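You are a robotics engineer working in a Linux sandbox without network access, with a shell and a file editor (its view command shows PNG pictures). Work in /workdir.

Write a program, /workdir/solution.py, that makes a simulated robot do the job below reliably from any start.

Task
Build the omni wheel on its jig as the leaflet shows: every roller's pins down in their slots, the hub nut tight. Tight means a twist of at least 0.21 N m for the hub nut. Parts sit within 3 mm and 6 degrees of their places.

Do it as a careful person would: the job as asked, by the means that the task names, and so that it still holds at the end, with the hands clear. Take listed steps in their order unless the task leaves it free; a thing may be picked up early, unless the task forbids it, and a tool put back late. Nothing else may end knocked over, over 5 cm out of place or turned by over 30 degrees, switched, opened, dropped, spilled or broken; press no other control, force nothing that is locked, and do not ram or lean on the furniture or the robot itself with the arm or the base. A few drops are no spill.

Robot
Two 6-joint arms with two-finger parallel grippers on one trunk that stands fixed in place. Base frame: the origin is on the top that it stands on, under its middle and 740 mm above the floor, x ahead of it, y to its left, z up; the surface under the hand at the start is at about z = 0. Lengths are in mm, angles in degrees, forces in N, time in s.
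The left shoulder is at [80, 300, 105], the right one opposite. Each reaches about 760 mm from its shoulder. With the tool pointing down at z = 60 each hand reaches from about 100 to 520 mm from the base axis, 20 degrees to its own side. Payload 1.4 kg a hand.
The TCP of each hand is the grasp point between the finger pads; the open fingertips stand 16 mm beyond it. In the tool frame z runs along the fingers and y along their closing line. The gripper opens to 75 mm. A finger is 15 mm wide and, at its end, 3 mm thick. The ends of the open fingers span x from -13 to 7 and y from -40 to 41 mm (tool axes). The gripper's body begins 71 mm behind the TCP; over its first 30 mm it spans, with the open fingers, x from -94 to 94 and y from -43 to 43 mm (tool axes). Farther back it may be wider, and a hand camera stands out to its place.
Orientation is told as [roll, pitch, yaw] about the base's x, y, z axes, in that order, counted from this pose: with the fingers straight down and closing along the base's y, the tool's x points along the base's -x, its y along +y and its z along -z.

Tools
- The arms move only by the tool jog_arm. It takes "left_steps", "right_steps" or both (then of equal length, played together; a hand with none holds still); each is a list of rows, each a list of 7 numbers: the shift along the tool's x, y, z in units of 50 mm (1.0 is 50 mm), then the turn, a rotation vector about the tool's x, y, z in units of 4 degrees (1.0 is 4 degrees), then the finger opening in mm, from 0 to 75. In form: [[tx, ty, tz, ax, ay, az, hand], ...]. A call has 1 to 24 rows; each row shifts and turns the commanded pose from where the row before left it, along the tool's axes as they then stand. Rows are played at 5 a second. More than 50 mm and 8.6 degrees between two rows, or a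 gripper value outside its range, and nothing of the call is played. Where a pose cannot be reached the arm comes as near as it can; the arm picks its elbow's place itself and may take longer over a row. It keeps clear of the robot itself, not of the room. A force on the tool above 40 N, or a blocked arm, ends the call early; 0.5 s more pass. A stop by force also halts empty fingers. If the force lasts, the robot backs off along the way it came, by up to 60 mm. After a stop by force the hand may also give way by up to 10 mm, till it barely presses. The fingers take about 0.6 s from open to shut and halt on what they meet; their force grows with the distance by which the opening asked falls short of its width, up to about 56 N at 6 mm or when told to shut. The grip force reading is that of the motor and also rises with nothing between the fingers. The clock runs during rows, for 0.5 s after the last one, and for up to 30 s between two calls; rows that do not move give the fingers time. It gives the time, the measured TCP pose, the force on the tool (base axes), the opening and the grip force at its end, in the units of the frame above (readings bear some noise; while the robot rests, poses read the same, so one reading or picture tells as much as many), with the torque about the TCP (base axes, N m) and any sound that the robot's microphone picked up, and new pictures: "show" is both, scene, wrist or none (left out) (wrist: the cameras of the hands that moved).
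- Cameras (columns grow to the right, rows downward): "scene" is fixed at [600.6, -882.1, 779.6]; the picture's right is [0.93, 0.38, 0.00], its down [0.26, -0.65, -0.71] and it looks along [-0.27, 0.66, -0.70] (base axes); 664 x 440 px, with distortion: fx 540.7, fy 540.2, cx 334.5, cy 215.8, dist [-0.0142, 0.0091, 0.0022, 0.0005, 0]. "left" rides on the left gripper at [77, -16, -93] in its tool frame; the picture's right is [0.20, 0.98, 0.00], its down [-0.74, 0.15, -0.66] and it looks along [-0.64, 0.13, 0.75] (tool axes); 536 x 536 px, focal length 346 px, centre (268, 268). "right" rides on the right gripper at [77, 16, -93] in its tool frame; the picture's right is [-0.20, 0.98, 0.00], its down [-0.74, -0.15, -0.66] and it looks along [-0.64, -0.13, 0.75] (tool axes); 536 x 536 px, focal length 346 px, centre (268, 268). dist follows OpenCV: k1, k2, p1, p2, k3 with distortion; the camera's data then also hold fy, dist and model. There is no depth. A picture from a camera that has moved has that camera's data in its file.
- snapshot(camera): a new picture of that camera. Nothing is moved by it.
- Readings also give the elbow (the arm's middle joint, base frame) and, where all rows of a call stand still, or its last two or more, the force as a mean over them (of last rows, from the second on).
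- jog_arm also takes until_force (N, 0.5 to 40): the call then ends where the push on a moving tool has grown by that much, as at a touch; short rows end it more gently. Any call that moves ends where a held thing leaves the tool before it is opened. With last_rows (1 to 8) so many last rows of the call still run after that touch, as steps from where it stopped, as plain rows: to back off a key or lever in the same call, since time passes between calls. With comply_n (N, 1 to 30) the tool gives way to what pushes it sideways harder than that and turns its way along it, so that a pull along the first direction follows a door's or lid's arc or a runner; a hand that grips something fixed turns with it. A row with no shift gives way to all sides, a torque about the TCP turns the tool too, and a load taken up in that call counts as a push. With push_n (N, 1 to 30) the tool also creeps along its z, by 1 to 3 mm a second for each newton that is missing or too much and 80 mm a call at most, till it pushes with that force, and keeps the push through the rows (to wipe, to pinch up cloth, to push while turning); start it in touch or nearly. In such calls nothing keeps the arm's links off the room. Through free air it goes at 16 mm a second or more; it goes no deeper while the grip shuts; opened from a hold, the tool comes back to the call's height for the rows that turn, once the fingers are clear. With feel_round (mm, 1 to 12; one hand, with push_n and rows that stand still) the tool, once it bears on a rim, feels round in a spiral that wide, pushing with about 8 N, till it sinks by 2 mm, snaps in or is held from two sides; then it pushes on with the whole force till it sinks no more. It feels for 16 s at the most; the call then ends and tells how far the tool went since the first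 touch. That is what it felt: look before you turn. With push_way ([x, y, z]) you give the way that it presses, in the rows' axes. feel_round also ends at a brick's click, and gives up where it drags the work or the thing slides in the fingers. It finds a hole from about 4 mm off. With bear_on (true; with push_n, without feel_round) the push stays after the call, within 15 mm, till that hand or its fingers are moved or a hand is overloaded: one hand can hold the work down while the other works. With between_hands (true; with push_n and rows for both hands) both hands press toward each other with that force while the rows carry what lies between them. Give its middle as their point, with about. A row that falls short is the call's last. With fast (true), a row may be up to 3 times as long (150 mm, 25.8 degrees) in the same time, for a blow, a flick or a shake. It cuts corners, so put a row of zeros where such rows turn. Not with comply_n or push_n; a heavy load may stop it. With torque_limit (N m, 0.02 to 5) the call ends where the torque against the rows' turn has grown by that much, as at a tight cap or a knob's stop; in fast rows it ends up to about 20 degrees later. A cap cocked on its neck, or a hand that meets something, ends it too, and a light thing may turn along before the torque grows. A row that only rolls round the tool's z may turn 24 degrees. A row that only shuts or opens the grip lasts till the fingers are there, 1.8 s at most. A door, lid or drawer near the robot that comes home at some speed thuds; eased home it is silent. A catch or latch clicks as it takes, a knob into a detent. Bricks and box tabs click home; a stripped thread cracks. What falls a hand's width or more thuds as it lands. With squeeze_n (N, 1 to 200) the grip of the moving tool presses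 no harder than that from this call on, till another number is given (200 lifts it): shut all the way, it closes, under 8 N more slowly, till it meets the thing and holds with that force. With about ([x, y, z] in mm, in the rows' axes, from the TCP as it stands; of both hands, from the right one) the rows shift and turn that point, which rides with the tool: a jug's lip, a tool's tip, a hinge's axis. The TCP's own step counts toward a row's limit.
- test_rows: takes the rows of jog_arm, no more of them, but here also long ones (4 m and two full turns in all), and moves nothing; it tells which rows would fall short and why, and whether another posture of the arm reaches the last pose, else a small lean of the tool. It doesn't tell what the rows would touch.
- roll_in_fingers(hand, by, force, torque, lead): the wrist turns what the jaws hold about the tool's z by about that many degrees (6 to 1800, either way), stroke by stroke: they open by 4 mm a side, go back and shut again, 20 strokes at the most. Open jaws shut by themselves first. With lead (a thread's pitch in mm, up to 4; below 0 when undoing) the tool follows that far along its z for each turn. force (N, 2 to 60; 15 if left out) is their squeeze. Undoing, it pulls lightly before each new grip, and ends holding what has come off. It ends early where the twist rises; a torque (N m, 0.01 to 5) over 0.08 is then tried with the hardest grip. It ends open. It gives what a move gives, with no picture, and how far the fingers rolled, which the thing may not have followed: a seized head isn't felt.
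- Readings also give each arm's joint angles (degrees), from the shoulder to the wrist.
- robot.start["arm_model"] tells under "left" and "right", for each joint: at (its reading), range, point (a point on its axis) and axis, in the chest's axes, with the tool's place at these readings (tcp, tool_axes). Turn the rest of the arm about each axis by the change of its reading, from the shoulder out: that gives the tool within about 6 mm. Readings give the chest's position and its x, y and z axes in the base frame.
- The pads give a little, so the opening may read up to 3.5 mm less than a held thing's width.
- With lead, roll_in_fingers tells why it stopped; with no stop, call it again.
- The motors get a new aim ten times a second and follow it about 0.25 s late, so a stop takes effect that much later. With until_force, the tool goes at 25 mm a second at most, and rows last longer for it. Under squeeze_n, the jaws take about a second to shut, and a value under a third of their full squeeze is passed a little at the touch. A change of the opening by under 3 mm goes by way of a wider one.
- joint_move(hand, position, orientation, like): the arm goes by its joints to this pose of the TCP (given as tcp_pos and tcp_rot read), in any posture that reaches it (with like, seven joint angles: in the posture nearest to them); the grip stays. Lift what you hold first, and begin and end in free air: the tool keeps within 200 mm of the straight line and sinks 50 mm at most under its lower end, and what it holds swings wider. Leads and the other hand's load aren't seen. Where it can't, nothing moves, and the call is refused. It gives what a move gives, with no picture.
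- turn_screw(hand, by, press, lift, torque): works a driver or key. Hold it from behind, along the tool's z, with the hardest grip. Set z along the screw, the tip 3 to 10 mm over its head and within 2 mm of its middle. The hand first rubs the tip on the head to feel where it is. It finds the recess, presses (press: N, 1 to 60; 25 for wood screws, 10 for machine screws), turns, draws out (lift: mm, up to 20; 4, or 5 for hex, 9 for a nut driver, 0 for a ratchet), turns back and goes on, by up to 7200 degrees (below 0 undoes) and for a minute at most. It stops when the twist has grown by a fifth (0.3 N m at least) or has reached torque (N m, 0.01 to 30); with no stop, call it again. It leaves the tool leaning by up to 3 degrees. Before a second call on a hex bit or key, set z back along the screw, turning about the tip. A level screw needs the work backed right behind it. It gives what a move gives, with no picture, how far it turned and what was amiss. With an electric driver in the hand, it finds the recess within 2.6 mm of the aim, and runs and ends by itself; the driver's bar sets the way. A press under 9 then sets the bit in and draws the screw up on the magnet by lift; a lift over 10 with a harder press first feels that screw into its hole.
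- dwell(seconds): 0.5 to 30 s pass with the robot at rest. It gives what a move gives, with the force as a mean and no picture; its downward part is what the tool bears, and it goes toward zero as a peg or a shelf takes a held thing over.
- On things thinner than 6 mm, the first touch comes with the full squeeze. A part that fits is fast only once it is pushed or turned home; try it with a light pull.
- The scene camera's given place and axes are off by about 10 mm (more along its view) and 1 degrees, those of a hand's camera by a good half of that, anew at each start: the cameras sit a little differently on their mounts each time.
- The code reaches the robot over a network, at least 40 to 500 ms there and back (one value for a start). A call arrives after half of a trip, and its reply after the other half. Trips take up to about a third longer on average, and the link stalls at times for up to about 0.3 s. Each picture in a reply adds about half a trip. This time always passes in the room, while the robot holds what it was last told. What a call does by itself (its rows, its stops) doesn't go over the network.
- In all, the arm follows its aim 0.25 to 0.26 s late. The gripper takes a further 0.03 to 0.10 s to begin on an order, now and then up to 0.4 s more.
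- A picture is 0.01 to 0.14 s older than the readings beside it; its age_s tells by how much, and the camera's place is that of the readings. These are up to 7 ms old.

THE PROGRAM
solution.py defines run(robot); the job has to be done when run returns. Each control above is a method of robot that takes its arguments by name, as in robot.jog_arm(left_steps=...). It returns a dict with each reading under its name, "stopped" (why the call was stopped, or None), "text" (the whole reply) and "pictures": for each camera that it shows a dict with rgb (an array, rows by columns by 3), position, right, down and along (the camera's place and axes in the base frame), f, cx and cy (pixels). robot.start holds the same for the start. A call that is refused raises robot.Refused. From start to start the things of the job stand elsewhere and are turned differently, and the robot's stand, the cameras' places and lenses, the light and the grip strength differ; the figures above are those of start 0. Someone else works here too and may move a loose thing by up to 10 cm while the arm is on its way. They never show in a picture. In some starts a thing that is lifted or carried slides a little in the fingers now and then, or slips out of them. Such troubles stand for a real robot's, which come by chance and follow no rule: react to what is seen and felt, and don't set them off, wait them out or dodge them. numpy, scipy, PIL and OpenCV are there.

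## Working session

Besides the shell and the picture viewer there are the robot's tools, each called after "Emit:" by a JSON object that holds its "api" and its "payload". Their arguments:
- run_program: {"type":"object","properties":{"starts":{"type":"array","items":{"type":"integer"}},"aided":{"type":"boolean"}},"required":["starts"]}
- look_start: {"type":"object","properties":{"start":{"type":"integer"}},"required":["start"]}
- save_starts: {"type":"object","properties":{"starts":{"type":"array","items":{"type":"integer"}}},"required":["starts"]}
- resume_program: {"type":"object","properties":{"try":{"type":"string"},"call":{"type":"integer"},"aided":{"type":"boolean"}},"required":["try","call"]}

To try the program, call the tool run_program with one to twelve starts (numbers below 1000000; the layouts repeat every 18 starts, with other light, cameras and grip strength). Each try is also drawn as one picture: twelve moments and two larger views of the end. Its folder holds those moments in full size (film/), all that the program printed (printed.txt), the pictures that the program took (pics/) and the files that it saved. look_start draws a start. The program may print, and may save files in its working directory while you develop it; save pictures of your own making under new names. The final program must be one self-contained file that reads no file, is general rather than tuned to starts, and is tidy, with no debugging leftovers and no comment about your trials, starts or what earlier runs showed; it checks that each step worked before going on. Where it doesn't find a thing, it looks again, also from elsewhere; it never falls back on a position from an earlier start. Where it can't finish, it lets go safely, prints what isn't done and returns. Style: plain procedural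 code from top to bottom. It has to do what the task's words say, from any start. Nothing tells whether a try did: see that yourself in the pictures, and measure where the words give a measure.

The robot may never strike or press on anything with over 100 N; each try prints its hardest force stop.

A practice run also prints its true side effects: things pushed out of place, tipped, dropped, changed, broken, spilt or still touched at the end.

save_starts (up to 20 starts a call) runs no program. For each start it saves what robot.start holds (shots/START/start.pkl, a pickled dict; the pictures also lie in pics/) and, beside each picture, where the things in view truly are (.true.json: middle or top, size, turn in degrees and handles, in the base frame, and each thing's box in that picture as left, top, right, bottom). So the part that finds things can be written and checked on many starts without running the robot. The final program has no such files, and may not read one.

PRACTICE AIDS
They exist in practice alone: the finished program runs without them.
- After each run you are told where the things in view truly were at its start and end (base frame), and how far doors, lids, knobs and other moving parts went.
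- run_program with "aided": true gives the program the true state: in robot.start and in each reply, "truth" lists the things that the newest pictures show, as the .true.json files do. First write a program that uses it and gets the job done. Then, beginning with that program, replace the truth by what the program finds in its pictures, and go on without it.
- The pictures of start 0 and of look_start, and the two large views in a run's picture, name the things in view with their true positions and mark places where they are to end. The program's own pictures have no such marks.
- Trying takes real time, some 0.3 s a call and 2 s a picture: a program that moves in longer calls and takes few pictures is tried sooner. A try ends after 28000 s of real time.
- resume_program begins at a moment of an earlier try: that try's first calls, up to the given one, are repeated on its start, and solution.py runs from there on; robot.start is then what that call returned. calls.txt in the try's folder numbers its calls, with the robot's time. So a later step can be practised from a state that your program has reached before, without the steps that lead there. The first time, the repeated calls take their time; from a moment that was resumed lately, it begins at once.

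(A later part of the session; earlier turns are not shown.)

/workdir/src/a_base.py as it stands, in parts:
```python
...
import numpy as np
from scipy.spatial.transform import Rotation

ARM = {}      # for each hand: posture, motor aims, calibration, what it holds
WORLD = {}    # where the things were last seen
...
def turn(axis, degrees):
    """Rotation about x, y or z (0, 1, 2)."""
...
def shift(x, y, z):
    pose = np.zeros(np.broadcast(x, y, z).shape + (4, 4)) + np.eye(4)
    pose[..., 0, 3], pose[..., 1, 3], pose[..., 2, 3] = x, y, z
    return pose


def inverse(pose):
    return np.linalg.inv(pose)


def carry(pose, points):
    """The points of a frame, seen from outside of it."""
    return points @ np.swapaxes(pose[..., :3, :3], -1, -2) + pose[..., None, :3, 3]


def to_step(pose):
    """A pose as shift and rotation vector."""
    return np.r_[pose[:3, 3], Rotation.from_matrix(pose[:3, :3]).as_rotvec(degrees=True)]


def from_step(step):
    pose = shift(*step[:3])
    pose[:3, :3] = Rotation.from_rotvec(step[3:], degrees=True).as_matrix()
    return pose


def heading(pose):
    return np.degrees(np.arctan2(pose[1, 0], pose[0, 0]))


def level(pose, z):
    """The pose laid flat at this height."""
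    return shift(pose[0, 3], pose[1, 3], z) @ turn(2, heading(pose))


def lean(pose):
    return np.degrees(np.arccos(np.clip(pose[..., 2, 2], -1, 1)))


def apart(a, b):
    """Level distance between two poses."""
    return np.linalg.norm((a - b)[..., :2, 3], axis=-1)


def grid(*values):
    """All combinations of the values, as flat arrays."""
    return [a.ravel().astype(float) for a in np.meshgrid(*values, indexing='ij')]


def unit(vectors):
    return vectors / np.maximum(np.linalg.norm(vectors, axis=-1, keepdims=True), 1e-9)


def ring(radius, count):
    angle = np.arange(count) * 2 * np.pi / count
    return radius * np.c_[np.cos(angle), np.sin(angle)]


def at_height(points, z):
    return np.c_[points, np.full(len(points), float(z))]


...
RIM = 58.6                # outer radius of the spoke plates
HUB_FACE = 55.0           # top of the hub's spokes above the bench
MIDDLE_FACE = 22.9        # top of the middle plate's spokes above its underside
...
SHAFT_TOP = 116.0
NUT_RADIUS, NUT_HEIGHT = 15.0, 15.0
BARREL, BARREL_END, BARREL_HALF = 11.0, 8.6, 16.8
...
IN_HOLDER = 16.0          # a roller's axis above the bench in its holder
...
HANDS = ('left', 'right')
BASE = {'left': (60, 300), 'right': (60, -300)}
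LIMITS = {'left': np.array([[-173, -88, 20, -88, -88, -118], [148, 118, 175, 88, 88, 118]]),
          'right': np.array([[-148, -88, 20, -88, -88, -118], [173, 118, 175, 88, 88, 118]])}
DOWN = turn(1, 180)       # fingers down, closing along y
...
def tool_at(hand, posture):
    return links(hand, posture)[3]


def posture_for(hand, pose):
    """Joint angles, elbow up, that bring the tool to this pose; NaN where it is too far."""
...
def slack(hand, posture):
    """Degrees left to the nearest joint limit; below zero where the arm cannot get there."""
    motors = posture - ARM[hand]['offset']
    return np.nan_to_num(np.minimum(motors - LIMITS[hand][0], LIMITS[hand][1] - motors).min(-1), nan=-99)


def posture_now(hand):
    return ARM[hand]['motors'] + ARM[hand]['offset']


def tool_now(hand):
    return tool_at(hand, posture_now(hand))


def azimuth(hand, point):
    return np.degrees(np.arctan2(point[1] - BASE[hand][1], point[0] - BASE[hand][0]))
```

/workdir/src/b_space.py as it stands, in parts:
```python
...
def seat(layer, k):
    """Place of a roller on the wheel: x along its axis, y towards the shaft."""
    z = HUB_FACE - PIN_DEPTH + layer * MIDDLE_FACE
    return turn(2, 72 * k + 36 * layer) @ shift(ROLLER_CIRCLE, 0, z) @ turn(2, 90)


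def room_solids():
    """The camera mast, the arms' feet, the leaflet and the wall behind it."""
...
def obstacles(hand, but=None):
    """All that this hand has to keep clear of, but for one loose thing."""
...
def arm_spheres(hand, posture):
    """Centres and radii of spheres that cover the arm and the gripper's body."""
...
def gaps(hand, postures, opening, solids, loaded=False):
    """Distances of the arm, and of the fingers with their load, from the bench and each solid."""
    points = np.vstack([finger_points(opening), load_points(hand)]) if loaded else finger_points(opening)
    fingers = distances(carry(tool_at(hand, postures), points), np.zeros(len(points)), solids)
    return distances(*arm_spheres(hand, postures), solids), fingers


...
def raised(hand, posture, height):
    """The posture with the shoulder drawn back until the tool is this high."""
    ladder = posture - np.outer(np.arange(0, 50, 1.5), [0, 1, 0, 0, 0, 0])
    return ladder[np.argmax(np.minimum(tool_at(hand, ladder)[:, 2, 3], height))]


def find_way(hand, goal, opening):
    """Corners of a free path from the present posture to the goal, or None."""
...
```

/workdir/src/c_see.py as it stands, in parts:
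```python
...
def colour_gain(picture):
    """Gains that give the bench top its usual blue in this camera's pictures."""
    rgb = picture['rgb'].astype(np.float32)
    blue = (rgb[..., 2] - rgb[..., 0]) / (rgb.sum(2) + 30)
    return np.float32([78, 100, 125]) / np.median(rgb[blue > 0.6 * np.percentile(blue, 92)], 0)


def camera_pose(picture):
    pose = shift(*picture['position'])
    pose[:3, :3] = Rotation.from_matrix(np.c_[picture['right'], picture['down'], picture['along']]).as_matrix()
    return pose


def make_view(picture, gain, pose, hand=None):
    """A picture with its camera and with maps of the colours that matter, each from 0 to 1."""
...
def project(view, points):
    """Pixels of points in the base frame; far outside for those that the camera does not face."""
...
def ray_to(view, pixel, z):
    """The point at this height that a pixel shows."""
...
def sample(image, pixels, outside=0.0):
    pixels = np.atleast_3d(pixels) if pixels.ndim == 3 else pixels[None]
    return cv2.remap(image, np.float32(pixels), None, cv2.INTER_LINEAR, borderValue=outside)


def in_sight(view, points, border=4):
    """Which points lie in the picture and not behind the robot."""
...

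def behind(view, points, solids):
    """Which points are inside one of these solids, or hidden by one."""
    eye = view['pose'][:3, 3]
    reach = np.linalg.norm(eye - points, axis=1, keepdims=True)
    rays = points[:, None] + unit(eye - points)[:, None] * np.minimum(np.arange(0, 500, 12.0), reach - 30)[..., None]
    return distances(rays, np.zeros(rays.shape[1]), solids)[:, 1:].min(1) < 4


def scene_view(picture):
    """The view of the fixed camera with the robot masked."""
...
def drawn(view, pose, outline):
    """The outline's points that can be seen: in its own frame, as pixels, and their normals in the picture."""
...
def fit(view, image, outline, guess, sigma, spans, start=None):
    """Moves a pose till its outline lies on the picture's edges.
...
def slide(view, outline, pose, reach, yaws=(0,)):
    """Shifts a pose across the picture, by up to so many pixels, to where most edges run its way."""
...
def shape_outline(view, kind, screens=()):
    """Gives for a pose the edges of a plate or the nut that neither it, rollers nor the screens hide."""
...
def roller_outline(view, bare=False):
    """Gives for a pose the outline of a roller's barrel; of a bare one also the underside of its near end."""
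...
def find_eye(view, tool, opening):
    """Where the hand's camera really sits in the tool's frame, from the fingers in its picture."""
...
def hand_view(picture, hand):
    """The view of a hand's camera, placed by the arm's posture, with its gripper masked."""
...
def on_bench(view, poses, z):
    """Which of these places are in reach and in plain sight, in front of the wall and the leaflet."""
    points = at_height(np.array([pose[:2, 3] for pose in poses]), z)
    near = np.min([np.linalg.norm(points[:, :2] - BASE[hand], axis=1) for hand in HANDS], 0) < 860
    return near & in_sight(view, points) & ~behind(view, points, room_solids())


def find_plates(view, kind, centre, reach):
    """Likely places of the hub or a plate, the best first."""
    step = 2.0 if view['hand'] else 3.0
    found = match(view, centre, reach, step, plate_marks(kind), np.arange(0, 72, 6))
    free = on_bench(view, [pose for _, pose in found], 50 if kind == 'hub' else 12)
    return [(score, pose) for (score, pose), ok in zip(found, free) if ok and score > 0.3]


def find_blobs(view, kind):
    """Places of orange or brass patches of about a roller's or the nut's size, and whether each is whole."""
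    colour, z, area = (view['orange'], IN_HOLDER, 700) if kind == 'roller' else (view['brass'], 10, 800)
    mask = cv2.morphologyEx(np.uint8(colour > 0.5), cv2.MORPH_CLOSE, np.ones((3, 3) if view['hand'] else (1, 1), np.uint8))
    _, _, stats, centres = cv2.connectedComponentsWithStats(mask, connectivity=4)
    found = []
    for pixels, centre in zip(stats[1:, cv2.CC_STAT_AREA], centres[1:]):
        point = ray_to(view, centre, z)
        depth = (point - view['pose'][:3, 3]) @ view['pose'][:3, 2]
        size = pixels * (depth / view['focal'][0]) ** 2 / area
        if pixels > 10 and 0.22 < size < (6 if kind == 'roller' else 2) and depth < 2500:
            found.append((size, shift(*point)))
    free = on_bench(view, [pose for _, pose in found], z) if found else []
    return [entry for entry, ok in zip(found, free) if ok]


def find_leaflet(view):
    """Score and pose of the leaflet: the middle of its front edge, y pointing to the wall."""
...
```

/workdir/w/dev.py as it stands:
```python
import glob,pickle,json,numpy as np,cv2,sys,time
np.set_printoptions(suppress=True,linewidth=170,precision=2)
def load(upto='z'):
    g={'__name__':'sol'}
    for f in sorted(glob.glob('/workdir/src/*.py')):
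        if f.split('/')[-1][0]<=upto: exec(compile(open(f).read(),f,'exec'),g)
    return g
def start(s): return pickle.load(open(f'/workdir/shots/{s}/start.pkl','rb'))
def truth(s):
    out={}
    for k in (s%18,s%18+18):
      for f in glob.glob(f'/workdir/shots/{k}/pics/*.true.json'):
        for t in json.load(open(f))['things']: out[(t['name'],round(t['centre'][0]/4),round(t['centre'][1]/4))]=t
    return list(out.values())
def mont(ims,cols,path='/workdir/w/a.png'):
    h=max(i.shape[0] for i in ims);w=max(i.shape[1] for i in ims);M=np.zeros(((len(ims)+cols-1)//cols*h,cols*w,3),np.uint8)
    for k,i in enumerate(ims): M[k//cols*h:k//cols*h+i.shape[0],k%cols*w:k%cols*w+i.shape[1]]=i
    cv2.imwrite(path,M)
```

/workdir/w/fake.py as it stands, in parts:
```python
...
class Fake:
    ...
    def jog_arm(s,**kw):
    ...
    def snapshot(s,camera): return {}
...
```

View /workdir/w/a.png

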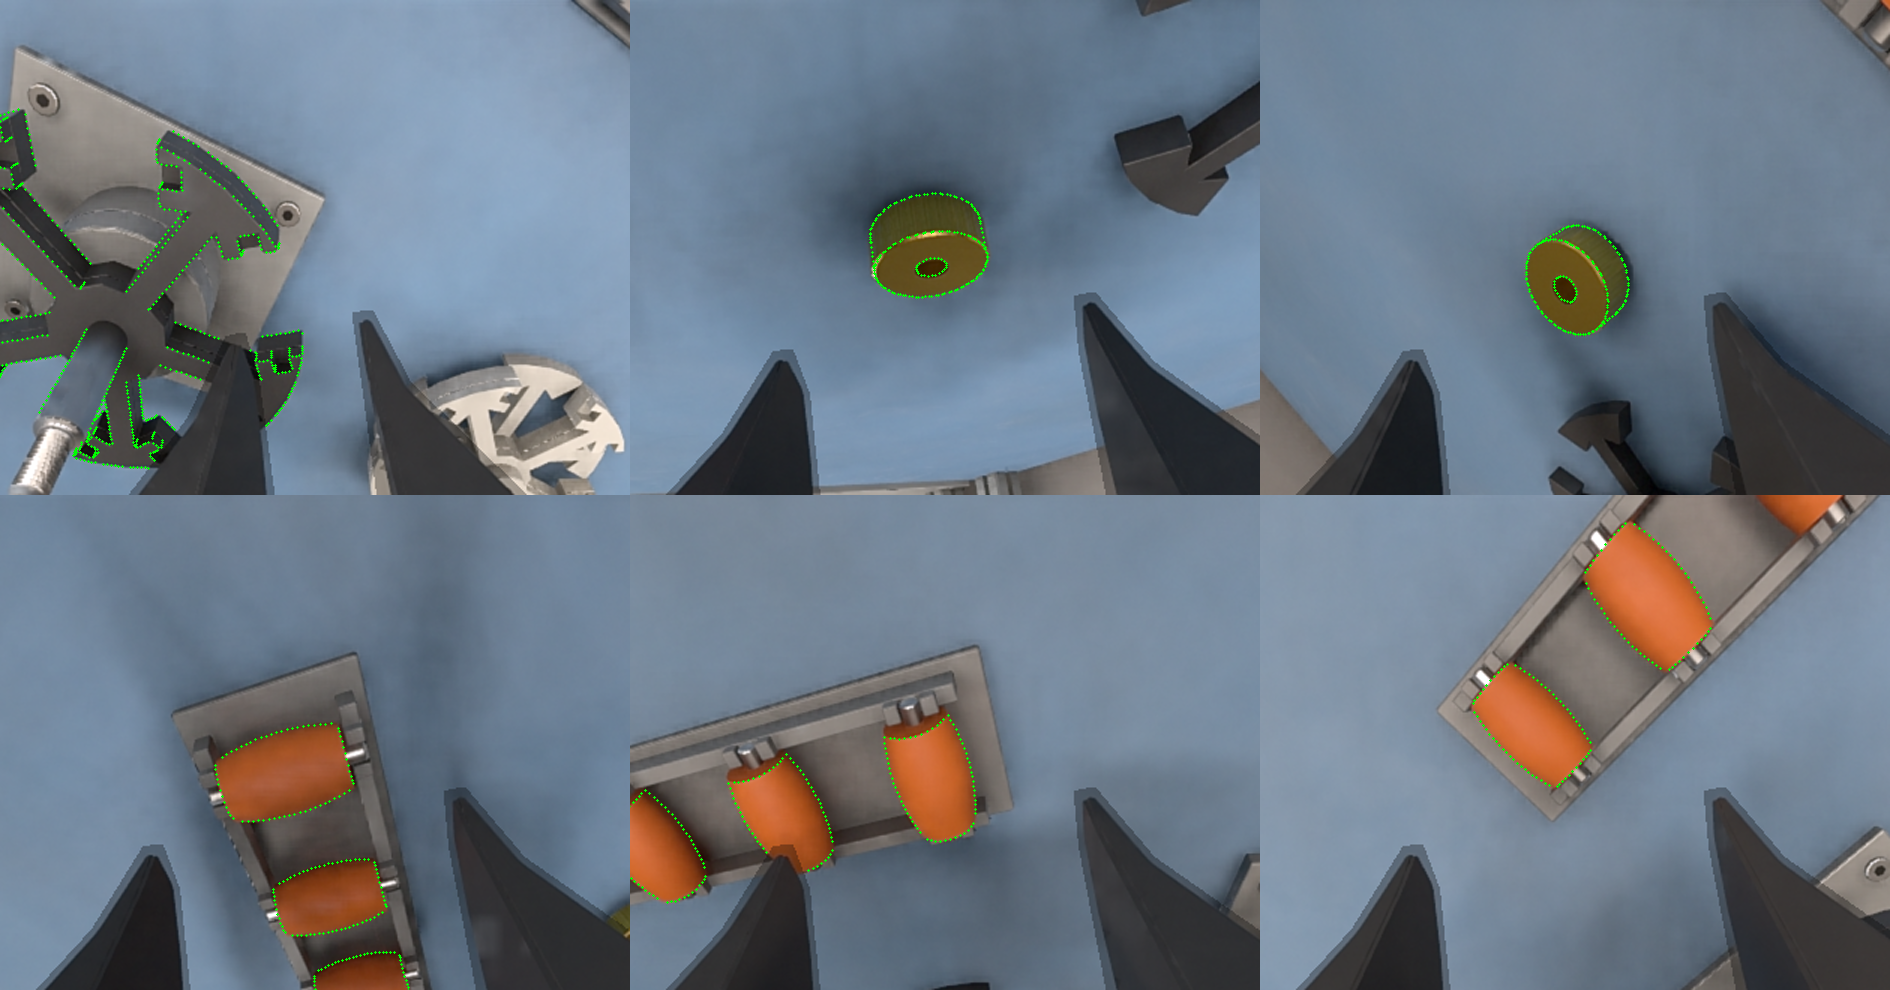

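```bash
cd /workdir; python3 - <<'E'
p='src/c_see.py';s=open(p).read()
s=s.replace('''def behind(view, points, solids):
    """Which points are inside one of these solids, or hidden by one."""
    eye = view['pose'][:3, 3]
''','''def behind(eye, points, solids):
    """Which points are inside one of these solids, or hidden from the eye by one."""
''').replace("~behind(view, points, room_solids())","~behind(view['pose'][:3, 3], points, room_solids())")
s=s.replace('''        if pixels > 10 and 0.22 < size < (6 if kind == 'roller' else 2) and depth < 2500:
''','''        around = sample(view['bench'], project(view, at_height(ring(55, 24) + point[:2], 0)), 0.5).mean()
        if pixels > 10 and 0.22 < size < (6 if kind == 'roller' else 2) and around > 0.15:
''').replace("of about a roller's or the nut's size, and whether each is whole.","on the bench, each with its size in rollers or nuts.")
s=s.replace("if ok and score > 0.3]","if ok and score > 0.55]")
open(p,'w').write(s)
E
cat > src/d_move.py <<'E'
# ---------------------------------------------------------------- moving

FRICTION = np.array([0.3, 0.75, 0.55, 0.35, 0.3, 0.3])    # how far each joint trails its aim
SHAKE = (1, -0.85, 0.7, -0.55, 0.4, -0.25, 0.1, 0)
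ALL_JOINTS, WRIST, SHOULDER_AND_WRIST = [0, 1, 2, 3, 4, 5], [3, 4, 5], [1, 3, 4, 5]


def read_pose(reply, hand):
    pose = shift(*reply[hand + '_tcp_pos'])
    pose[:3, :3] = Rotation.from_euler('xyz', reply[hand + '_tcp_rot'], degrees=True).as_matrix()
    return pose @ DOWN


def note(reply):
    """Takes over the readings of a reply."""
    for hand in HANDS:
        angles = np.delete(reply[hand + '_joint angles'], 2) - [0, 0, 0, 0, 90, 0]
        signs = [-1, 1, 1, 1, -1, -1] if hand == 'left' else 1
        ARM[hand]['motors'] = 0.7 * angles * signs + 0.3 * np.nan_to_num(posture_for(hand, read_pose(reply, hand)))
        ARM[hand]['opening'] = reply[hand + '_opening']
        ARM[hand]['force'] = np.array(reply[hand + '_wrist_force'])  #DBG
    WORLD['time'] = reply['time']  #DBG


def take_aim(reply, hand):
    """After a stop the robot's aim is the pose that it measured."""
    ARM[hand]['aim'] = posture_for(hand, read_pose(reply, hand))


def play(robot, hand, aims, opening=None, **options):
    """Plays motor aims, each in one row or as many as it needs. Tells whether all were played."""
    arm = ARM[hand]
    if opening is not None:
        arm['grip'] = float(opening)
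    path = [arm['aim']]
    for aim in np.clip(aims, LIMITS[hand][0] + 0.3, LIMITS[hand][1] - 0.3):
        probe = tool_at(hand, np.linspace(path[-1], aim, 7))
        steps = 6 * np.array([to_step(inverse(a) @ b) for a, b in zip(probe, probe[1:])])
        count = max(np.linalg.norm(steps[:, :3], axis=1).max() / 44, np.linalg.norm(steps[:, 3:], axis=1).max() / 7.8,
                    np.abs(aim - path[-1]).max() / 9)
        path += list(np.linspace(path[-1], aim, int(count) + 2)[1:])
    poses = tool_at(hand, np.array(path))
    rows = [(to_step(inverse(a) @ b) / [50, 50, 50, 4, 4, 4]).tolist() + [arm['grip']] for a, b in zip(poses, poses[1:])]
    for first in range(0, len(rows), 24):
        reply = robot.jog_arm(**{hand + '_steps': rows[first:first + 24]}, **options)
        note(reply)
        if reply['stopped'] or any('out of reach' in key for key in reply):
            log('STOP', reply['stopped'], [k for k in reply if 'reach' in k], reply['text'][:600])  #DBG
            take_aim(reply, hand)
            return False
    arm['aim'] = path[-1]
    return True


def glide(robot, hand, corners, opening=None, shake=None, **options):
    """Goes through these postures, each joint aimed as far ahead as its friction holds it back."""
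    arm = ARM[hand]
    here, aims = arm['motors'], []
    for corner in corners:
        goal = corner - arm['offset']
        lead = FRICTION * np.clip((goal - here) / 0.06, -1, 1)
        aims += [here + 0.8 * lead] * (not aims) + [goal + lead]
        here = goal
    if shake is None:
        aims += [aims[-1], aims[-1], here]
    else:
        aims += [np.where(shake > 0, here + shake * k, aims[-1] if i < 2 else here) for i, k in enumerate(SHAKE)]
    before = arm['motors']  #DBG
    done = play(robot, hand, aims, opening, **options)
    MOVES.append((hand, before, corners[-2] - arm['offset'] if len(corners) > 1 else before, here, arm['motors'], shake, arm['held'] and arm['held']['kind']))  #DBG
    return done


def straight(hand, goal, step=12):
    """Postures along the straight line from the tool's pose to the goal, as far as the arm gets."""
    start = tool_now(hand)
    way = to_step(inverse(start) @ goal)
    count = int(max(np.linalg.norm(way[:3]), 3 * np.linalg.norm(way[3:])) / step) + 1
    postures = posture_for(hand, np.array([start @ from_step(way * (k + 1) / count) for k in range(count)]))
    return list(postures[np.logical_and.accumulate(slack(hand, postures) > 0.5)])


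def move(robot, hand, goal, opening=None, **options):
    """Goes straight to a pose. Tells whether it got there."""
    postures = straight(hand, goal)
    if not postures:
        return False
    return glide(robot, hand, postures, opening, **options) and np.allclose(tool_at(hand, postures[-1]), goal, atol=0.1)


def solve(hand, target, point, joints, tilt_weight=0.05):
    """The posture, differing in these joints only, that brings a frame on the tool to the target."""
    posture, weights = posture_now(hand), np.array([1, 1, 1, tilt_weight, tilt_weight, 0.6])
    start = posture.copy()
    for _ in range(3):
        trials = np.vstack([posture, posture + 0.05 * np.eye(6)[joints]])
        misses = np.array([to_step(pose) for pose in inverse(target) @ tool_at(hand, trials) @ point]) * weights
        if joints == WRIST:
            misses[:, 2] *= 0.05
        jacobian = (misses[1:] - misses[0]) / 0.05
        posture[joints] -= np.linalg.solve(jacobian @ jacobian.T + 0.01 * np.eye(len(joints)),
                                           jacobian @ misses[0] + 0.01 * (posture - start)[joints])
    return posture


def set_grip(robot, hand, opening, rows=2, **options):
    return play(robot, hand, [ARM[hand]['aim']] * rows, opening, **options)


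def travel(robot, hand, goal, opening=None):
    """Goes to a posture by a free path, with the other arm out of the way. Tells whether it got there."""
    width = ARM[hand]['opening'] if opening is None else max(opening, ARM[hand]['opening'])
    way = find_way(hand, goal, width)
    log('travel', hand, goal.round(), 'no way' if way is None else len(way))  #DBG
    ARM[hand]['parked'] = False
    return way is not None and glide(robot, hand, way, opening)


def park(robot, hand, elsewhere=False):
    """Folds an arm away where it hides least of the work from the fixed camera."""
    arm = ARM[hand]
    if arm['parked'] and not elsewhere:
        return
    now, work = posture_now(hand), WORLD['leaflet'] @ shift(0, -200, 0)
    swing, roll = grid(np.arange(-140, 141, 10), (-80, 0, 80))
    postures = np.c_[swing, np.tile([-18, 110, 78, 0], (len(swing), 1)), roll]
    centres, radii = arm_spheres(hand, postures)
    spots = carry(work, at_height(np.stack(grid(np.arange(-400, 401, 80), np.arange(-240, 161, 80)), 1), 10))
    rays = unit(spots - WORLD['camera'])
    misses = np.linalg.norm(np.cross((centres - WORLD['camera'])[:, :, None], rays), axis=-1)
    hides = (misses < radii[:, None] + 25).any(1).sum(1)
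    body, fingers = (gap.min(1) for gap in gaps(hand, postures, 75, obstacles(hand), loaded=True))
    crowding = np.maximum(420 - apart(tool_at(hand, postures), work), 0) / 12
    cost = hides + crowding + np.abs(postures - now).sum(1) / 60 + 2 * np.maximum(45 - np.minimum(body, fingers), 0)
    cost += 100 * elsewhere * (np.abs(swing - now[0]) < 35)
    for k in np.argsort(cost)[:8]:
        if travel(robot, hand, postures[k]):
            break
    arm['parked'] = True


E
cat > src/e_look.py <<'E'
# ---------------------------------------------------------------- looking

def look(robot, hand):
    return hand_view(robot.snapshot(camera=hand)['pictures'][hand], hand)


def look_at(robot, hand, point, distance=210, roll=None):
    """Brings a hand's camera over a point and gives its view, or None."""
    park(robot, HANDS[hand == 'left'])
    eye = ARM[hand]['eye']
    ray = eye[:3, :3] @ unit(np.array([0, -0.42, 1]))
    spin, tilt, far = grid(np.arange(-108, 109, 18), np.arange(-24, 65, 8), distance * np.array([1, 1.25, 1.6]))
    turns = turn(2, azimuth(hand, point)) @ turn(1, -tilt) @ DOWN @ turn(2, spin)
    postures = posture_for(hand, shift(*point) @ turns @ shift(*-(eye[:3, 3] + ray * far[:, None]).T))
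    cost = np.degrees(np.arccos(-(turns[:, :3, :3] @ ray)[:, 2])) + 40 * (far / distance - 1)
    cost += 0.1 * np.abs(postures - posture_now(hand)).max(1) if roll is None else 0.6 * np.abs(spin - roll)
    order = [k for k in np.argsort(cost) if slack(hand, postures[k]) > 4][:150]
    if order:
        body, fingers = gaps(hand, postures[order], 75, obstacles(hand))
        free = (np.minimum(body, fingers).min(1) > 22) & (fingers[:, 0] > (45 if WORLD['wheel'] is not None else 59))
        for k in np.array(order)[free][:6]:
            if not behind((tool_at(hand, postures[k]) @ eye)[:3, 3], np.array([point], float), room_solids())[0]:
                if travel(robot, hand, postures[k]):
                    return look(robot, hand)
    return None


def nearer_hands(point):
    return sorted(HANDS, key=lambda hand: abs(np.linalg.norm(np.subtract(point[:2], BASE[hand])) - 300))


def fit_shape(view, kind, guess, rough=False, screens=()):
    """Pose of the hub, a plate or the nut near a guess, or None."""
    outline = shape_outline(view, kind, screens)
    sigma = [10, 10, 10, 3, 3, 0.1 if kind == 'nut' else 6]
    start = slide(view, outline, guess, 36 if rough else 12, (-4, 0, 4) if rough and kind != 'nut' else (0,))
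    pose, share = fit(view, view['tones'], outline, guess, sigma, (6, 4, 2, 2) if rough else (4, 2, 2), start)
    count = len(drawn(view, pose, outline)[0])
    sketch(view, pose, outline, f'{kind} {share:.2f} {count}')  #DBG
    return pose if share > 0.6 and count > (40 if kind == 'nut' else 120) else None


def fit_roller(view, guess, sigma, bare=False, spans=(10, 6, 3, 2)):
    """Pose of a roller near a guess, and the share of its outline that fits."""
    outline = roller_outline(view, bare)
    pose, share = fit(view, view['warmth'], outline, guess, sigma, spans)
    return pose, share * min(len(drawn(view, pose, outline)[0]) / 45, 1)


def top_of_wheel():
    """The topmost plate on the jig, and its place on the wheel."""
    stage = WORLD['stage']
    return stage, {'hub': np.eye(4), 'middle': shift(0, 0, HUB_FACE) @ turn(2, 36),
                   'cover': shift(0, 0, HUB_FACE + MIDDLE_FACE) @ turn(2, 36)}[stage]


def see_wheel(view, screens=()):
    """Measures the wheel in a view. Gives its pose, or None."""
    kind, place = top_of_wheel()
    for rough in (False, True):
        pose = fit_shape(view, kind, WORLD['wheel'] @ place, rough, screens)
        if pose is not None:
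            wheel = pose @ inverse(place)
            WORLD['wheel'] = level(wheel, 0)
            return wheel
    return None


def on_wheel(pose):
    return WORLD['wheel'] is not None and apart(pose, WORLD['wheel']) < RIM + 8


def scan(view, kinds):
    """Renews the list of loose things of these kinds from a view; the fixed camera's are only hints."""
    eye, sure = view['pose'][:3, 3], view['hand'] is not None
    centre, reach = (ray_to(view, (268, 130), 0), 220) if sure else ((380, 0), 620)
    for kind in kinds:
        found = []
        if kind in ('middle', 'cover'):
            places = [pose for _, pose in find_plates(view, kind, centre, reach) if not on_wheel(pose)][:2]
            places = [fit_shape(view, kind, pose, rough=True) if sure else pose for pose in places]
            found = [pose for pose in places if pose is not None][:1]
        for size, place in find_blobs(view, kind) if kind in ('roller', 'nut') else []:
            raised_place = shift(*ray_to(view, project(view, place[None, :3, 3])[0], 65))
            if (on_wheel(raised_place) and WORLD['seated']) or (sure and np.linalg.norm(place[:3, 3] - eye) > 420):
                continue
            if sure and kind == 'nut':
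                place = fit_shape(view, kind, level(place, 0), rough=True)
            elif sure:
                fits = [fit_roller(view, place @ turn(2, yaw), [8, 8, 6, 0.1, 3, 30], spans=(12, 8, 5, 3, 2)) for yaw in range(0, 180, 36)]
                place, share = max(fits, key=lambda f: f[1])
                sketch(view, place, roller_outline(view), f'r{share:.2f}')  #DBG
                place = place if share > 0.7 and abs(place[2, 3] - 14) < 16 else None
            if place is not None:
                found.append(place if sure else level(place, IN_HOLDER * (kind == 'roller')))
        merge(view, kind, found)


def merge(view, kind, found):
    """Puts what a view showed of one kind in place of what was known of it there."""
    sure, kept = view['hand'] is not None, []
    for thing in WORLD['loose']:
        if thing['kind'] == kind:
            near = [pose for pose in found if apart(pose, thing['pose']) < (22 if kind == 'roller' else 35)]
            if near and thing['sure'] and not sure:
                found = [pose for pose in found if pose is not near[0]]
            else:
                points = at_height(ring(20, 6) + thing['pose'][:2, 3], 14)
                close = not sure or np.linalg.norm(points[0] - view['pose'][:3, 3]) < 330
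                if near or (found and sure and kind != 'roller') or (close and in_sight(view, points).all()):
                    continue
        kept.append(thing)
    WORLD['loose'] = kept + [{'kind': kind, 'pose': pose, 'sure': sure, 'failed': 0} for pose in found]
    if sure and kind == 'roller':
        for pose in found:
            if any(40 < apart(pose, other) < 52 and abs((inverse(pose) @ other)[0, 3]) < 5 for other in found):
                WORLD['cradles'] = [c for c in WORLD['cradles'] if apart(c, pose) > 30] + [level(pose, 0)]


def survey(robot, kinds, elsewhere=False):
    """Parks the arms and looks over the bench with the fixed camera."""
    for hand in HANDS:
        park(robot, hand, elsewhere)
    view = scene_view(robot.snapshot(camera='scene')['pictures']['scene'])
    scan(view, kinds)
    return view


def sweep_spots(view):
    """Points that cover the bench, first those that the fixed camera cannot see and those near the middle."""
    x, y = grid(np.arange(-540, 541, 180), np.arange(-520, 0, 160))
    spots = carry(WORLD['leaflet'], np.c_[x, y + 0, np.full(len(x), 15)])
    spots = np.vstack([spots, carry(WORLD['leaflet'], np.array([[x, 50, 15] for x in (-500, -320, 320, 500)], float))])
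    hidden = np.array([1 - in_sight(view, at_height(ring(55, 12) + spot[:2], 30)).mean() for spot in spots])
    cost = np.linalg.norm(spots - carry(WORLD['leaflet'], np.array([[0, -200, 15.0]])), axis=1) - 250 * hidden
    reach = np.min([np.linalg.norm(spots[:, :2] - BASE[hand], axis=1) for hand in HANDS], 0)
    return [spots[k] for k in np.argsort(cost) if 120 < reach[k] < 780]


def find_wheel(robot):
    """Finds the hub on its jig, first with the fixed camera, else with the hands' cameras."""
    scene = survey(robot, ())
    WORLD['leaflet'] = find_leaflet(scene)[1]
    hints = [pose for _, pose in find_plates(scene, 'hub', (380, 0), 620)]
    for spot in [pose[:3, 3] + [0, 0, 40] for pose in hints] + sweep_spots(scene):
        for hand in nearer_hands(spot):
            view = look_at(robot, hand, spot, 300)
            if view is not None:
                for _, place in find_plates(view, 'hub', spot, 220)[:2]:
                    pose = fit_shape(view, 'hub', place, rough=True)
                    if pose is not None and abs(pose[2, 3]) < 25:
                        WORLD['wheel'] = level(pose, 0)
                        calibrate(robot, hand)
                        if hints and apart(hints[0], WORLD['wheel']) < 70:
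                            rays = [[pose[:3, 3] + [0, 0, 45] - WORLD['camera']] for pose in (WORLD['wheel'], hints[0])]
                            fix = Rotation.align_vectors(*rays)[0].as_rotvec(degrees=True)
                            WORLD['scene_fix'] = shift(*WORLD['camera']) @ from_step(np.r_[0, 0, 0, fix]) @ shift(*-WORLD['camera'])
                            scene['pose'] = WORLD['scene_fix'] @ scene['pose']
                            WORLD['leaflet'] = find_leaflet(scene)[1]
                        scan(scene, ('roller', 'middle', 'cover', 'nut'))
                        return
                break
    raise RuntimeError('the hub was not found')


def calibrate(robot, hand):
    """Learns how far the joints are from their readings, by looking at the wheel from several sides."""
    arm, sights = ARM[hand], []
    if arm['calibrated']:
        return
    first = np.copysign(90, posture_now(hand)[5])
    for roll, distance in ((first, 170), (first / 3, 210), (-first / 3, 160), (-first, 190)):
        view = look_at(robot, hand, WORLD['wheel'][:3, 3] + [0, 0, HUB_FACE], distance, roll)
        wheel = view and see_wheel(view)
        if wheel is not None:
            sights.append((arm['motors'], arm['eye'] @ inverse(view['pose']) @ wheel @ shift(0, 0, HUB_FACE)))

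    def misses(x):
        face = WORLD['wheel'] @ shift(x[6], x[7], HUB_FACE) @ turn(2, x[8])
        errors = [to_step(inverse(face) @ tool_at(hand, motors + x[:6]) @ seen) / [1, 1, 1, 0.4, 0.4, 0.4] for motors, seen in sights]
        return np.concatenate(errors + [x[:6] / [0.1, 1.5, 1.5, 2, 2, 2], x[6:] / 30])

    x = least_squares(misses, np.zeros(9)).x
    log('calib', hand, x, np.array(misses(x)[:-9]).reshape(-1, 6))  #DBG
    arm['offset'], arm['calibrated'] = x[:6], True
    WORLD['wheel'] = WORLD['wheel'] @ shift(x[6], x[7], 0) @ turn(2, x[8])


def find_loose(robot, kind):
    """The loose things of a kind, each seen from close by. Searches if none is known."""
    def known():
        return [thing for thing in WORLD['loose'] if thing['kind'] == kind]

    def inspect(spot):
        for hand in nearer_hands(spot):
            view = look_at(robot, hand, spot, 230)
            if view is not None:
                return scan(view, (kind,))

    spots = None
    for attempt in range(40):
        while any(not thing['sure'] for thing in known()):
            hints = [thing for thing in known() if not thing['sure']]
            group = [thing['pose'][:3, 3] for thing in hints if apart(thing['pose'], hints[0]['pose']) < 200]
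            inspect(np.mean(group, 0) if len(group) > 2 and not hints[0]['failed'] else group[0])
            hints[0]['failed'] += 1
            WORLD['loose'] = [thing for thing in WORLD['loose'] if thing['sure'] or thing['failed'] < 2]
        if known():
            return known()
        if attempt < 2:
            spots = sweep_spots(survey(robot, (kind,), elsewhere=attempt == 1))
        elif spots:
            inspect(spots.pop(0))
    raise RuntimeError(f'no loose {kind} was found')


E
sed -i 's/^from scipy.spatial.transform import Rotation/from scipy.optimize import least_squares\nfrom scipy.spatial.transform import Rotation/' src/a_base.py
cat > src/f_plan.py <<'E'
# ---------------------------------------------------------------- choosing grips

WIDTH = {'roller': 2 * BARREL, 'middle': 26.0, 'cover': 34.8, 'nut': 2 * NUT_RADIUS}
SQUEEZE = {'roller': 30, 'middle': 35, 'cover': 30, 'nut': 25}


def holds(kind):
    """Ways to hold a thing: its poses in the tool's frame, and a cost for each."""
    if kind == 'roller':
        slant = np.arange(-10, 36, 5.0)
        return shift(-1, 0, 10) @ DOWN @ turn(1, slant), np.abs(slant) / 5
    slant, spin = grid(np.arange(0, 56, 5), np.arange(0, 72, 12) if kind != 'nut' else [0])
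    floor = {'middle': MIDDLE_FACE + 1, 'cover': 10.3, 'nut': 4.0}[kind]
    x = 1 + slant / 15
    height = floor + (7 - x) * np.sin(np.radians(slant)) + 5 * np.cos(np.radians(slant))
    return shift(x, 0, 11) @ DOWN @ turn(1, slant) @ shift(0, 0, -height) @ turn(2, spin), slant / 5


def spins(kind, free=False):
    """The turns that leave a thing as it is, or all about the vertical; and a cost for each."""
    if kind == 'roller':
        yaw, roll = grid(np.arange(0, 360, 30 if free else 180), np.arange(-36, 37, 12 if free else 4))
        return turn(2, yaw) @ turn(0, roll), np.abs(roll) / 6
    yaw = np.arange(0, 360, 12.0 if free or kind == 'nut' else 72.0)
    return turn(2, yaw), np.zeros(len(yaw))


def grip_costs(hand, kind, place, held, rise, opening, but=None, free=False):
    """For each hold and each turn of a thing at a place: the tool's pose and how awkward it is.

    The hand has to get there, to rise from there and to draw back along its fingers.
    """
    turns, turn_cost = spins(kind, free)
    tools = place @ turns[None] @ inverse(held)[:, None]
    stations = posture_for(hand, np.array([tools, shift(0, 0, rise) @ tools, tools @ shift(0, 0, -28)]))
    room = slack(hand, stations).min(0)
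    ok = room > 2.5
    cost = np.full(room.shape, np.inf)
    if ok.any():
        body, fingers = (gap.min(1) for gap in gaps(hand, stations[0][ok], opening, obstacles(hand, but)))
        cost[ok] = (2.5 * np.maximum(4 - fingers, 0) ** 2 + 0.1 * np.maximum(16 - body, 0) ** 2 + 0.3 * np.maximum(7 - room[ok], 0) ** 2
                    + np.abs(stations[0][ok, 4]) / 15 + np.where((fingers < 0.3) | (body < 3), np.inf, 0))
    return tools, cost + turn_cost


def take_costs(hand, thing):
    kind = thing['kind']
    held, hold_cost = holds(kind)
    tools, cost = grip_costs(hand, kind, resting(thing), held, 22, WIDTH[kind] + 11, thing)
    return tools, cost + hold_cost[:, None]


def resting(thing):
    """A loose thing's pose with the errors of tilt and height taken out, if it lies flat."""
    pose = thing['pose']
    if thing['kind'] != 'roller':
        return level(pose, 0) if lean(pose) < 7 and abs(pose[2, 3]) < 12 else pose
    if pose[2, 3] < 28 and abs(pose[2, 0]) < 0.13:
        return level(pose, IN_HOLDER if any(apart(c, pose) < 10 for c in WORLD['cradles']) else BARREL)
    return upright(pose, np.array([0, 0, 1.0]))


def upright(pose, up):
    """A roller's pose turned about its axis so that its z is as near this direction as can be."""
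    out = pose.copy()
    out[:3, 1] = unit(np.cross(up, pose[:3, 0]))
    out[:3, 2] = np.cross(pose[:3, 0], out[:3, 1])
    return out


def put_rise(kind, place):
    """How far above its place a thing has to start on its way down."""
    return SHAFT_TOP + 6 - place[2, 3] if kind != 'roller' and on_wheel(place) else 22


def put_costs(hand, kind, place, held, but=None):
    return grip_costs(hand, kind, place, held, put_rise(kind, place), WIDTH[kind] + 6, but, free=not on_wheel(place))


def plan_transfer(things, places):
    """The least awkward way to bring one of the things to one of the places: (cost, hand, thing, hold, place)."""
    kind, plans = things[0]['kind'], []
    for hand in HANDS:
        takes = [take_costs(hand, thing)[1].min(1) + 15 * thing['failed'] for thing in things]
        if np.isfinite(takes).any():
            for index, place in enumerate(places):
                put = put_costs(hand, kind, place, holds(kind)[0], things[0] if len(things) == 1 else None)[1].min(1)
                plans += [((take + put).min(), hand, thing, (take + put).argmin(), index) for take, thing in zip(takes, things)]
    return [plan for plan in plans if np.isfinite(plan[0])]


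E
cat > src/g_job.py <<'E'
# ---------------------------------------------------------------- taking and putting

def see_loose(view, thing):
    """Measures a loose thing that the hand has come to. Tells whether it is where it was."""
    before = thing['pose']
    scan(view, (thing['kind'],))
    for other in WORLD['loose']:
        if other['kind'] == thing['kind'] and other is not thing and other['sure'] and apart(other['pose'], before) < 14:
            yaw = heading(inverse(before) @ other['pose'])
            period = {'roller': 180, 'nut': 1e-3}.get(thing['kind'], 72)
            thing['pose'] = other['pose'] @ turn(2, -period * np.round(yaw / period))
            WORLD['loose'] = [thing if t is other else t for t in WORLD['loose']]
            return abs(heading(inverse(before) @ thing['pose'])) < 12
    return False


def see_held(view):
    """Measures how the hand holds its load. Tells whether it is still there."""
    held = ARM[view['hand']]['held']
    if ARM[view['hand']]['opening'] < WIDTH[held['kind']] - 7:
        return False
    guess = view['tool'] @ held['pose']
    if held['kind'] == 'roller':
        fits = [fit_roller(view, guess @ turn(1, pitch), [4, 1.5, 4, 0.1, 5, 2], True, spans) for pitch, spans in
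                ((0, (5, 3, 2)), (0, (14, 9, 5, 3, 2)), (15, (14, 9, 5, 3, 2)), (-15, (14, 9, 5, 3, 2)))]
        pose, share = max(fits, key=lambda f: round(f[1], 1))
        sketch(view, pose, roller_outline(view, True), f'held {share:.2f}')  #DBG
        pose = upright(pose, -view['tool'][:3, 2]) if share > 0.6 else None
    else:
        pose = fit_shape(view, held['kind'], guess)
        pose = fit_shape(view, held['kind'], guess, rough=True) if pose is None else pose
    if pose is not None:
        held['pose'] = inverse(view['tool']) @ pose
    return pose is not None


def settle_on(robot, hand, target, point, tolerance, rounds=3):
    """Trims the posture, by the readings, until a frame on the tool is at the target."""
    for _ in range(rounds):
        miss = to_step(inverse(target) @ tool_now(hand) @ point)
        if np.hypot(*miss[:2]) < tolerance and abs(miss[2]) < 1.6 * tolerance and abs(miss[5]) < 2 * tolerance:
            return
        glide(robot, hand, [solve(hand, target, point, SHOULDER_AND_WRIST if abs(miss[2]) > tolerance else WRIST)])


def take(robot, hand, thing, hold):
    """Picks a thing up. Tells whether the hand now holds it."""
    kind, arm = thing['kind'], ARM[hand]
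    held = holds(kind)[0][hold]
    tools, cost = (a[hold] for a in take_costs(hand, thing))
    spin = cost.argmin()
    opening = WIDTH[kind] + (11 if kind == 'roller' else 16)
    grip = inverse(resting(thing)) @ tools[spin]
    hover = next(q for q in posture_for(hand, tools[spin] @ shift(0, 0, -np.arange(44, 27, -4))) if slack(hand, q) > 2)
    if not travel(robot, hand, hover, opening):
        thing['failed'] += 1
        return False
    for back in (20, 0):
        if not see_loose(look(robot, hand), thing):
            log('take: not where it was')  #DBG
            return False
        place = thing['pose'] if lean(thing['pose']) > 7 else level(thing['pose'], thing['pose'][2, 3])
        log('take', kind, to_step(inverse(place @ grip @ held) @ tool_now(hand) @ held), 'at', place[:3, 3], thing['pose'][2, :3])  #DBG
        goal = place @ grip @ shift(0, 0, -back)
        move(robot, hand, goal)
    point = inverse(grip)
    pivot = shift(*(point @ [0, 0, 0 if kind == 'roller' else -held[2, 3] + 11, 1])[:3]) @ shift(*-point[:3, 3]) @ point
    log('take arrived', to_step(inverse(goal @ pivot) @ tool_now(hand) @ pivot))  #DBG
    settle_on(robot, hand, goal @ pivot, pivot, 0.9)
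    log('take settled', to_step(inverse(goal @ pivot) @ tool_now(hand) @ pivot))  #DBG
    set_grip(robot, hand, 0, squeeze_n=SQUEEZE[kind])
    WORLD['loose'] = [t for t in WORLD['loose'] if t is not thing]
    arm['held'] = {'kind': kind, 'pose': held}
    move(robot, hand, shift(0, 0, 22) @ tool_now(hand))
    if see_held(look(robot, hand)):
        log('held', arm['opening'], to_step(inverse(held) @ arm['held']['pose']))  #DBG
        return True
    log('take: not held', arm['opening'])  #DBG
    return False


def put_roller(robot, hand, layer, k):
    """Lowers the held roller into its slots."""
    arm = ARM[hand]
    place = WORLD['wheel'] @ seat(layer, k)
    tools, cost = (a[0] for a in put_costs(hand, 'roller', place, arm['held']['pose'][None]))
    if not np.isfinite(cost.min()):
        raise RuntimeError('no way to put')
    spin = spins('roller')[0][cost.argmin()]
    slot = seat(layer, k) @ turn(2, heading(spin))
    if not travel(robot, hand, posture_for(hand, shift(0, 0, 22) @ tools[cost.argmin()])):
        raise RuntimeError('no way')

    def measure(tag):
        view = look(robot, hand)
        wheel = see_wheel(view)
        if not see_held(view) or wheel is None:
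            raise RuntimeError('lost')
        target = wheel @ slot
        point = inverse(view['tool']) @ upright(view['tool'] @ arm['held']['pose'], target[:3, 2])
        miss = to_step(inverse(target) @ view['tool'] @ point)
        log(tag, miss, 'held', arm['held']['pose'][:3, 3], 'wheel', to_step(wheel), arm['force'])  #DBG
        return target, point, miss

    target, point, miss = measure('hover')
    move(robot, hand, target @ shift(0, 0, 15) @ inverse(point))
    for _ in range(4):
        target, point, miss = measure('near')
        if max(abs(miss[0]), abs(miss[1])) < 0.3 and abs(miss[5]) < 1:
            break
        glide(robot, hand, [solve(hand, target @ shift(0, 0, miss[2]), point, WRIST)])
    for depth in (7, -1):
        glide(robot, hand, [solve(hand, target @ shift(0, 0, depth), point, SHOULDER_AND_WRIST)])
        target, point, miss = measure(f'down{depth}')
    for _ in range(4):
        if miss[2] < 1.0:
            break
        glide(robot, hand, [solve(hand, target @ shift(0, 0, -2), point, SHOULDER_AND_WRIST)], shake=np.array([0, 0, 0, 1, 1.2, 1.5]))
        target, point, miss = measure('wiggle')
    set_grip(robot, hand, 29, 3)
    arm['held'] = None
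    move(robot, hand, tool_now(hand) @ shift(0, 0, -28))
    view = look(robot, hand)
    wheel = see_wheel(view)
    pose, share = fit_roller(view, wheel @ slot, [4, 4, 6, 0.1, 8, 5])
    sketch(view, pose, roller_outline(view), f'seated {share:.2f}')  #DBG
    log('SEATED', layer, k, to_step(inverse(wheel @ slot) @ pose), share)  #DBG
    WORLD['seated'].append((layer, k))


def fill_layer(robot, layer):
    for _ in range(14):
        empty = [k for k in range(5) if (layer, k) not in WORLD['seated']]
        if not empty:
            return
        checkpoint(robot, f'roller{layer}{5 - len(empty)}')  #DBG
        plans = plan_transfer(find_loose(robot, 'roller'), [WORLD['wheel'] @ seat(layer, k) for k in empty])
        cost, hand, thing, hold, index = min(plans, key=lambda plan: plan[0])
        log('PLAN', cost, hand, thing['pose'][:3, 3], hold, empty[index])  #DBG
        calibrate(robot, hand)
        park(robot, HANDS[hand == 'left'])
        if take(robot, hand, thing, hold):
            put_roller(robot, hand, layer, empty[index])


def set_up(robot):
    """Reads the start, finds each hand's camera on its mount and the leaflet, and lifts the hands."""
    start, scene = robot.start, robot.start['pictures']['scene']
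    WORLD.update(leaflet=None, wheel=None, stage='hub', seated=[], loose=[], cradles=[], edges={},
                 gain=colour_gain(scene), scene_fix=np.eye(4), camera=np.array(scene['position'], float))
    for hand in HANDS:
        picture, opening = start['pictures'][hand], start[hand + '_opening']
        gain = colour_gain(picture)
        eye, _ = find_eye(make_view(picture, gain, camera_pose(picture)), read_pose(start, hand), opening)
        ARM[hand] = {'eye': eye, 'gain': gain, 'offset': np.zeros(6), 'grip': 75.0, 'held': None,
                     'parked': False, 'calibrated': False}
        take_aim(start, hand)
    note(start)
    WORLD['leaflet'] = find_leaflet(scene_view(scene))[1]
    for hand in HANDS:
        glide(robot, hand, [raised(hand, posture_now(hand), 175)])


def run(robot):
    robot = watch(robot)  #DBG
    try:
        if not resumed(robot):  #DBG
          set_up(robot)
          find_wheel(robot)
        fill_layer(robot, 0)
        checkpoint(robot, 'end')  #DBG
    finally:
        dump()  #DBG
E
cat > src/z_dbg.py <<'E'
import pickle as _pk, time as _tm, os as _os, copy as _cp  #DBG
MOVES = []; _LOG = []; _SK = {}; _ST = {'calls': 0, 'n': 0}  #DBG
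np.set_printoptions(suppress=True, linewidth=200, precision=1, floatmode='fixed')  #DBG
def log(*a):  #DBG
    line = f"{WORLD.get('time', 0):6.1f} c{_ST['calls']} p{_ST['n']} " + ' '.join(f'{x:.2f}' if isinstance(x, (float, np.floating)) else str(x) for x in a)  #DBG
    with open('log.txt', 'a') as f: f.write(line + '\n')  #DBG
def sketch(view, pose, outline, tag):  #DBG
    if 'n' not in view: view['n'] = _ST['n']  #DBG
    _SK.setdefault(view['n'], []).append((tag, drawn(view, pose, outline)[1].astype('f2'), pose))  #DBG
class _Watch:  #DBG
    def __init__(s, r): s.r = r; s.start = r.start; s.Refused = r.Refused  #DBG
    def __getattr__(s, name):  #DBG
        def call(**kw):  #DBG
            _ST['calls'] += 1; out = getattr(s.r, name)(**kw)  #DBG
            if name == 'snapshot':  #DBG
                _ST['n'] += 1; pic = out['pictures'][kw['camera']]  #DBG
                cv2.imwrite(f"v{_ST['n']:03d}.png", pic['rgb'][..., ::-1])  #DBG
                _LOG.append((_ST['n'], kw['camera'], {k: v for k, v in pic.items() if k != 'rgb'}, _cp.deepcopy(ARM), _cp.deepcopy({k: v for k, v in WORLD.items() if k != 'edges'})))  #DBG
            return out  #DBG
        return call  #DBG
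def watch(robot): return _Watch(robot)  #DBG
def checkpoint(robot, tag):  #DBG
    log('CHECKPOINT', tag, f'cpu {_tm.process_time():.0f}'); _pk.dump((ARM, WORLD, _ST), open(f"cp{_ST['calls']}.pkl", 'wb')); dump()  #DBG
def resumed(robot):  #DBG
    if not RESUME: return False  #DBG
    a, w, s = _pk.loads(RESUME); ARM.update(a); WORLD.update(w); _ST.update(s); WORLD['edges'] = {}; return True  #DBG
def dump(): _pk.dump((MOVES, _LOG, _SK), open('dbg.pkl', 'wb'))  #DBG
E
cat > w/build.py <<'E'
import glob,sys,re,pickle
final=len(sys.argv)>1 and sys.argv[1]=='final'
src=''.join(open(f).read() for f in sorted(glob.glob('/workdir/src/*.py')))
if final:
    src=''.join(l for l in src.splitlines(True) if not l.rstrip().endswith('#DBG')).rstrip()+'\n'
else:
    res=None
    if len(sys.argv)>1:
        a,w,s=pickle.load(open(sys.argv[1],'rb'));w['edges']={};res=pickle.dumps((a,w,s))
    src+=f'RESUME = {res!r}\n'
open('/workdir/solution.py','w').write(src);compile(src,'solution.py','exec');print(len(src.splitlines()),'lines')
E
python3 w/build.py; cat runs/006_start0/calls.txt | head -8
cat > w/t19.py <<'E'
from dev import *
import os;os.chdir('/tmp')
globals().update(g:=load())
def world(s):
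    st=start(s);T=truth(s);WORLD.update(leaflet=None,wheel=None,stage='hub',seated=[],loose=[],cradles=[],edges={},camera=st['pictures']['scene']['position'],gain=colour_gain(st['pictures']['scene']),scene_fix=np.eye(4))
    for h in HANDS:
        p=st['pictures'][h];ARM[h]=dict(offset=np.zeros(6),held=None,eye=inverse(read_pose(st,h))@camera_pose(p),parked=False,grip=75.);take_aim(st,h)
    note(st);WORLD['leaflet']=find_leaflet(scene_view(st['pictures']['scene']))[1]
    for t in T:
        P=shift(*t['centre'][:2],0)@turn(2,t['yaw']);k={'middle spoke plate':'middle','cover plate':'cover','hub nut':'nut','roller':'roller'}.get(t['name'])
        if t['name']=='wheel hub': WORLD['wheel']=P
        if k=='roller': P=P@turn(2,90);WORLD['cradles'].append(P);P=P@shift(0,0,16)
        if k in('middle','cover'): P=P@turn(2,-36)
        if k and not any(apart(x['pose'],P)<10 for x in WORLD['loose']): WORLD['loose'].append(dict(kind=k,pose=P,sure=True,failed=0))
def fakeglide(robot,h,c,*a,**k): ARM[h]['motors']=c[-1];return True
g['glide']=fakeglide
if __name__=='__main__':
  for s in eval(sys.argv[1]):
    world(s);t=time.time()
    for h in HANDS: ARM[h]['motors']=raised(h,posture_now(h),175)
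    for h in HANDS: park(None,h)
    o=f"{s} park {ARM['left']['motors'][[0,1,5]]} {ARM['right']['motors'][[0,1,5]]} {time.time()-t:.1f}s\n   "
    def one(kind,places):
        th=[x for x in WORLD['loose'] if x['kind']==kind];pl=plan_transfer(th,places)
        if not pl: return None,' NONE'
        p=min(pl,key=lambda p:p[0]);WORLD['loose']=[x for x in WORLD['loose'] if x is not p[2]];return p,f' {p[1][0]}{p[0]:.0f}/{p[3]}'
    for layer in (0,1):
        for n in range(5):
            e=[k for k in range(5) if (layer,k) not in WORLD['seated']];p,x=one('roller',[WORLD['wheel']@seat(layer,k) for k in e]);o+=x
            WORLD['seated'].append((layer,e[p[4]] if p else e[0]))
        kind=('middle','cover')[layer];o+=' | '+kind+one(kind,[WORLD['wheel']@shift(0,0,55+layer*22.9)@turn(2,36)])[1]+' |';WORLD['stage']=kind
    print(o,'nut',one('nut',[WORLD['wheel']@shift(0,0,97.5)])[1],f'{time.time()-t:.1f}s')
E
cd w; python3 t19.py "range(18)"
```

```text
1383 lines
1 4.1 s jog_arm
2 5.6 s jog_arm
3 5.8 s snapshot
4 6.8 s jog_arm
5 7.0 s snapshot
6 8.0 s jog_arm
7 8.2 s snapshot
8 9.2 s jog_arm
```

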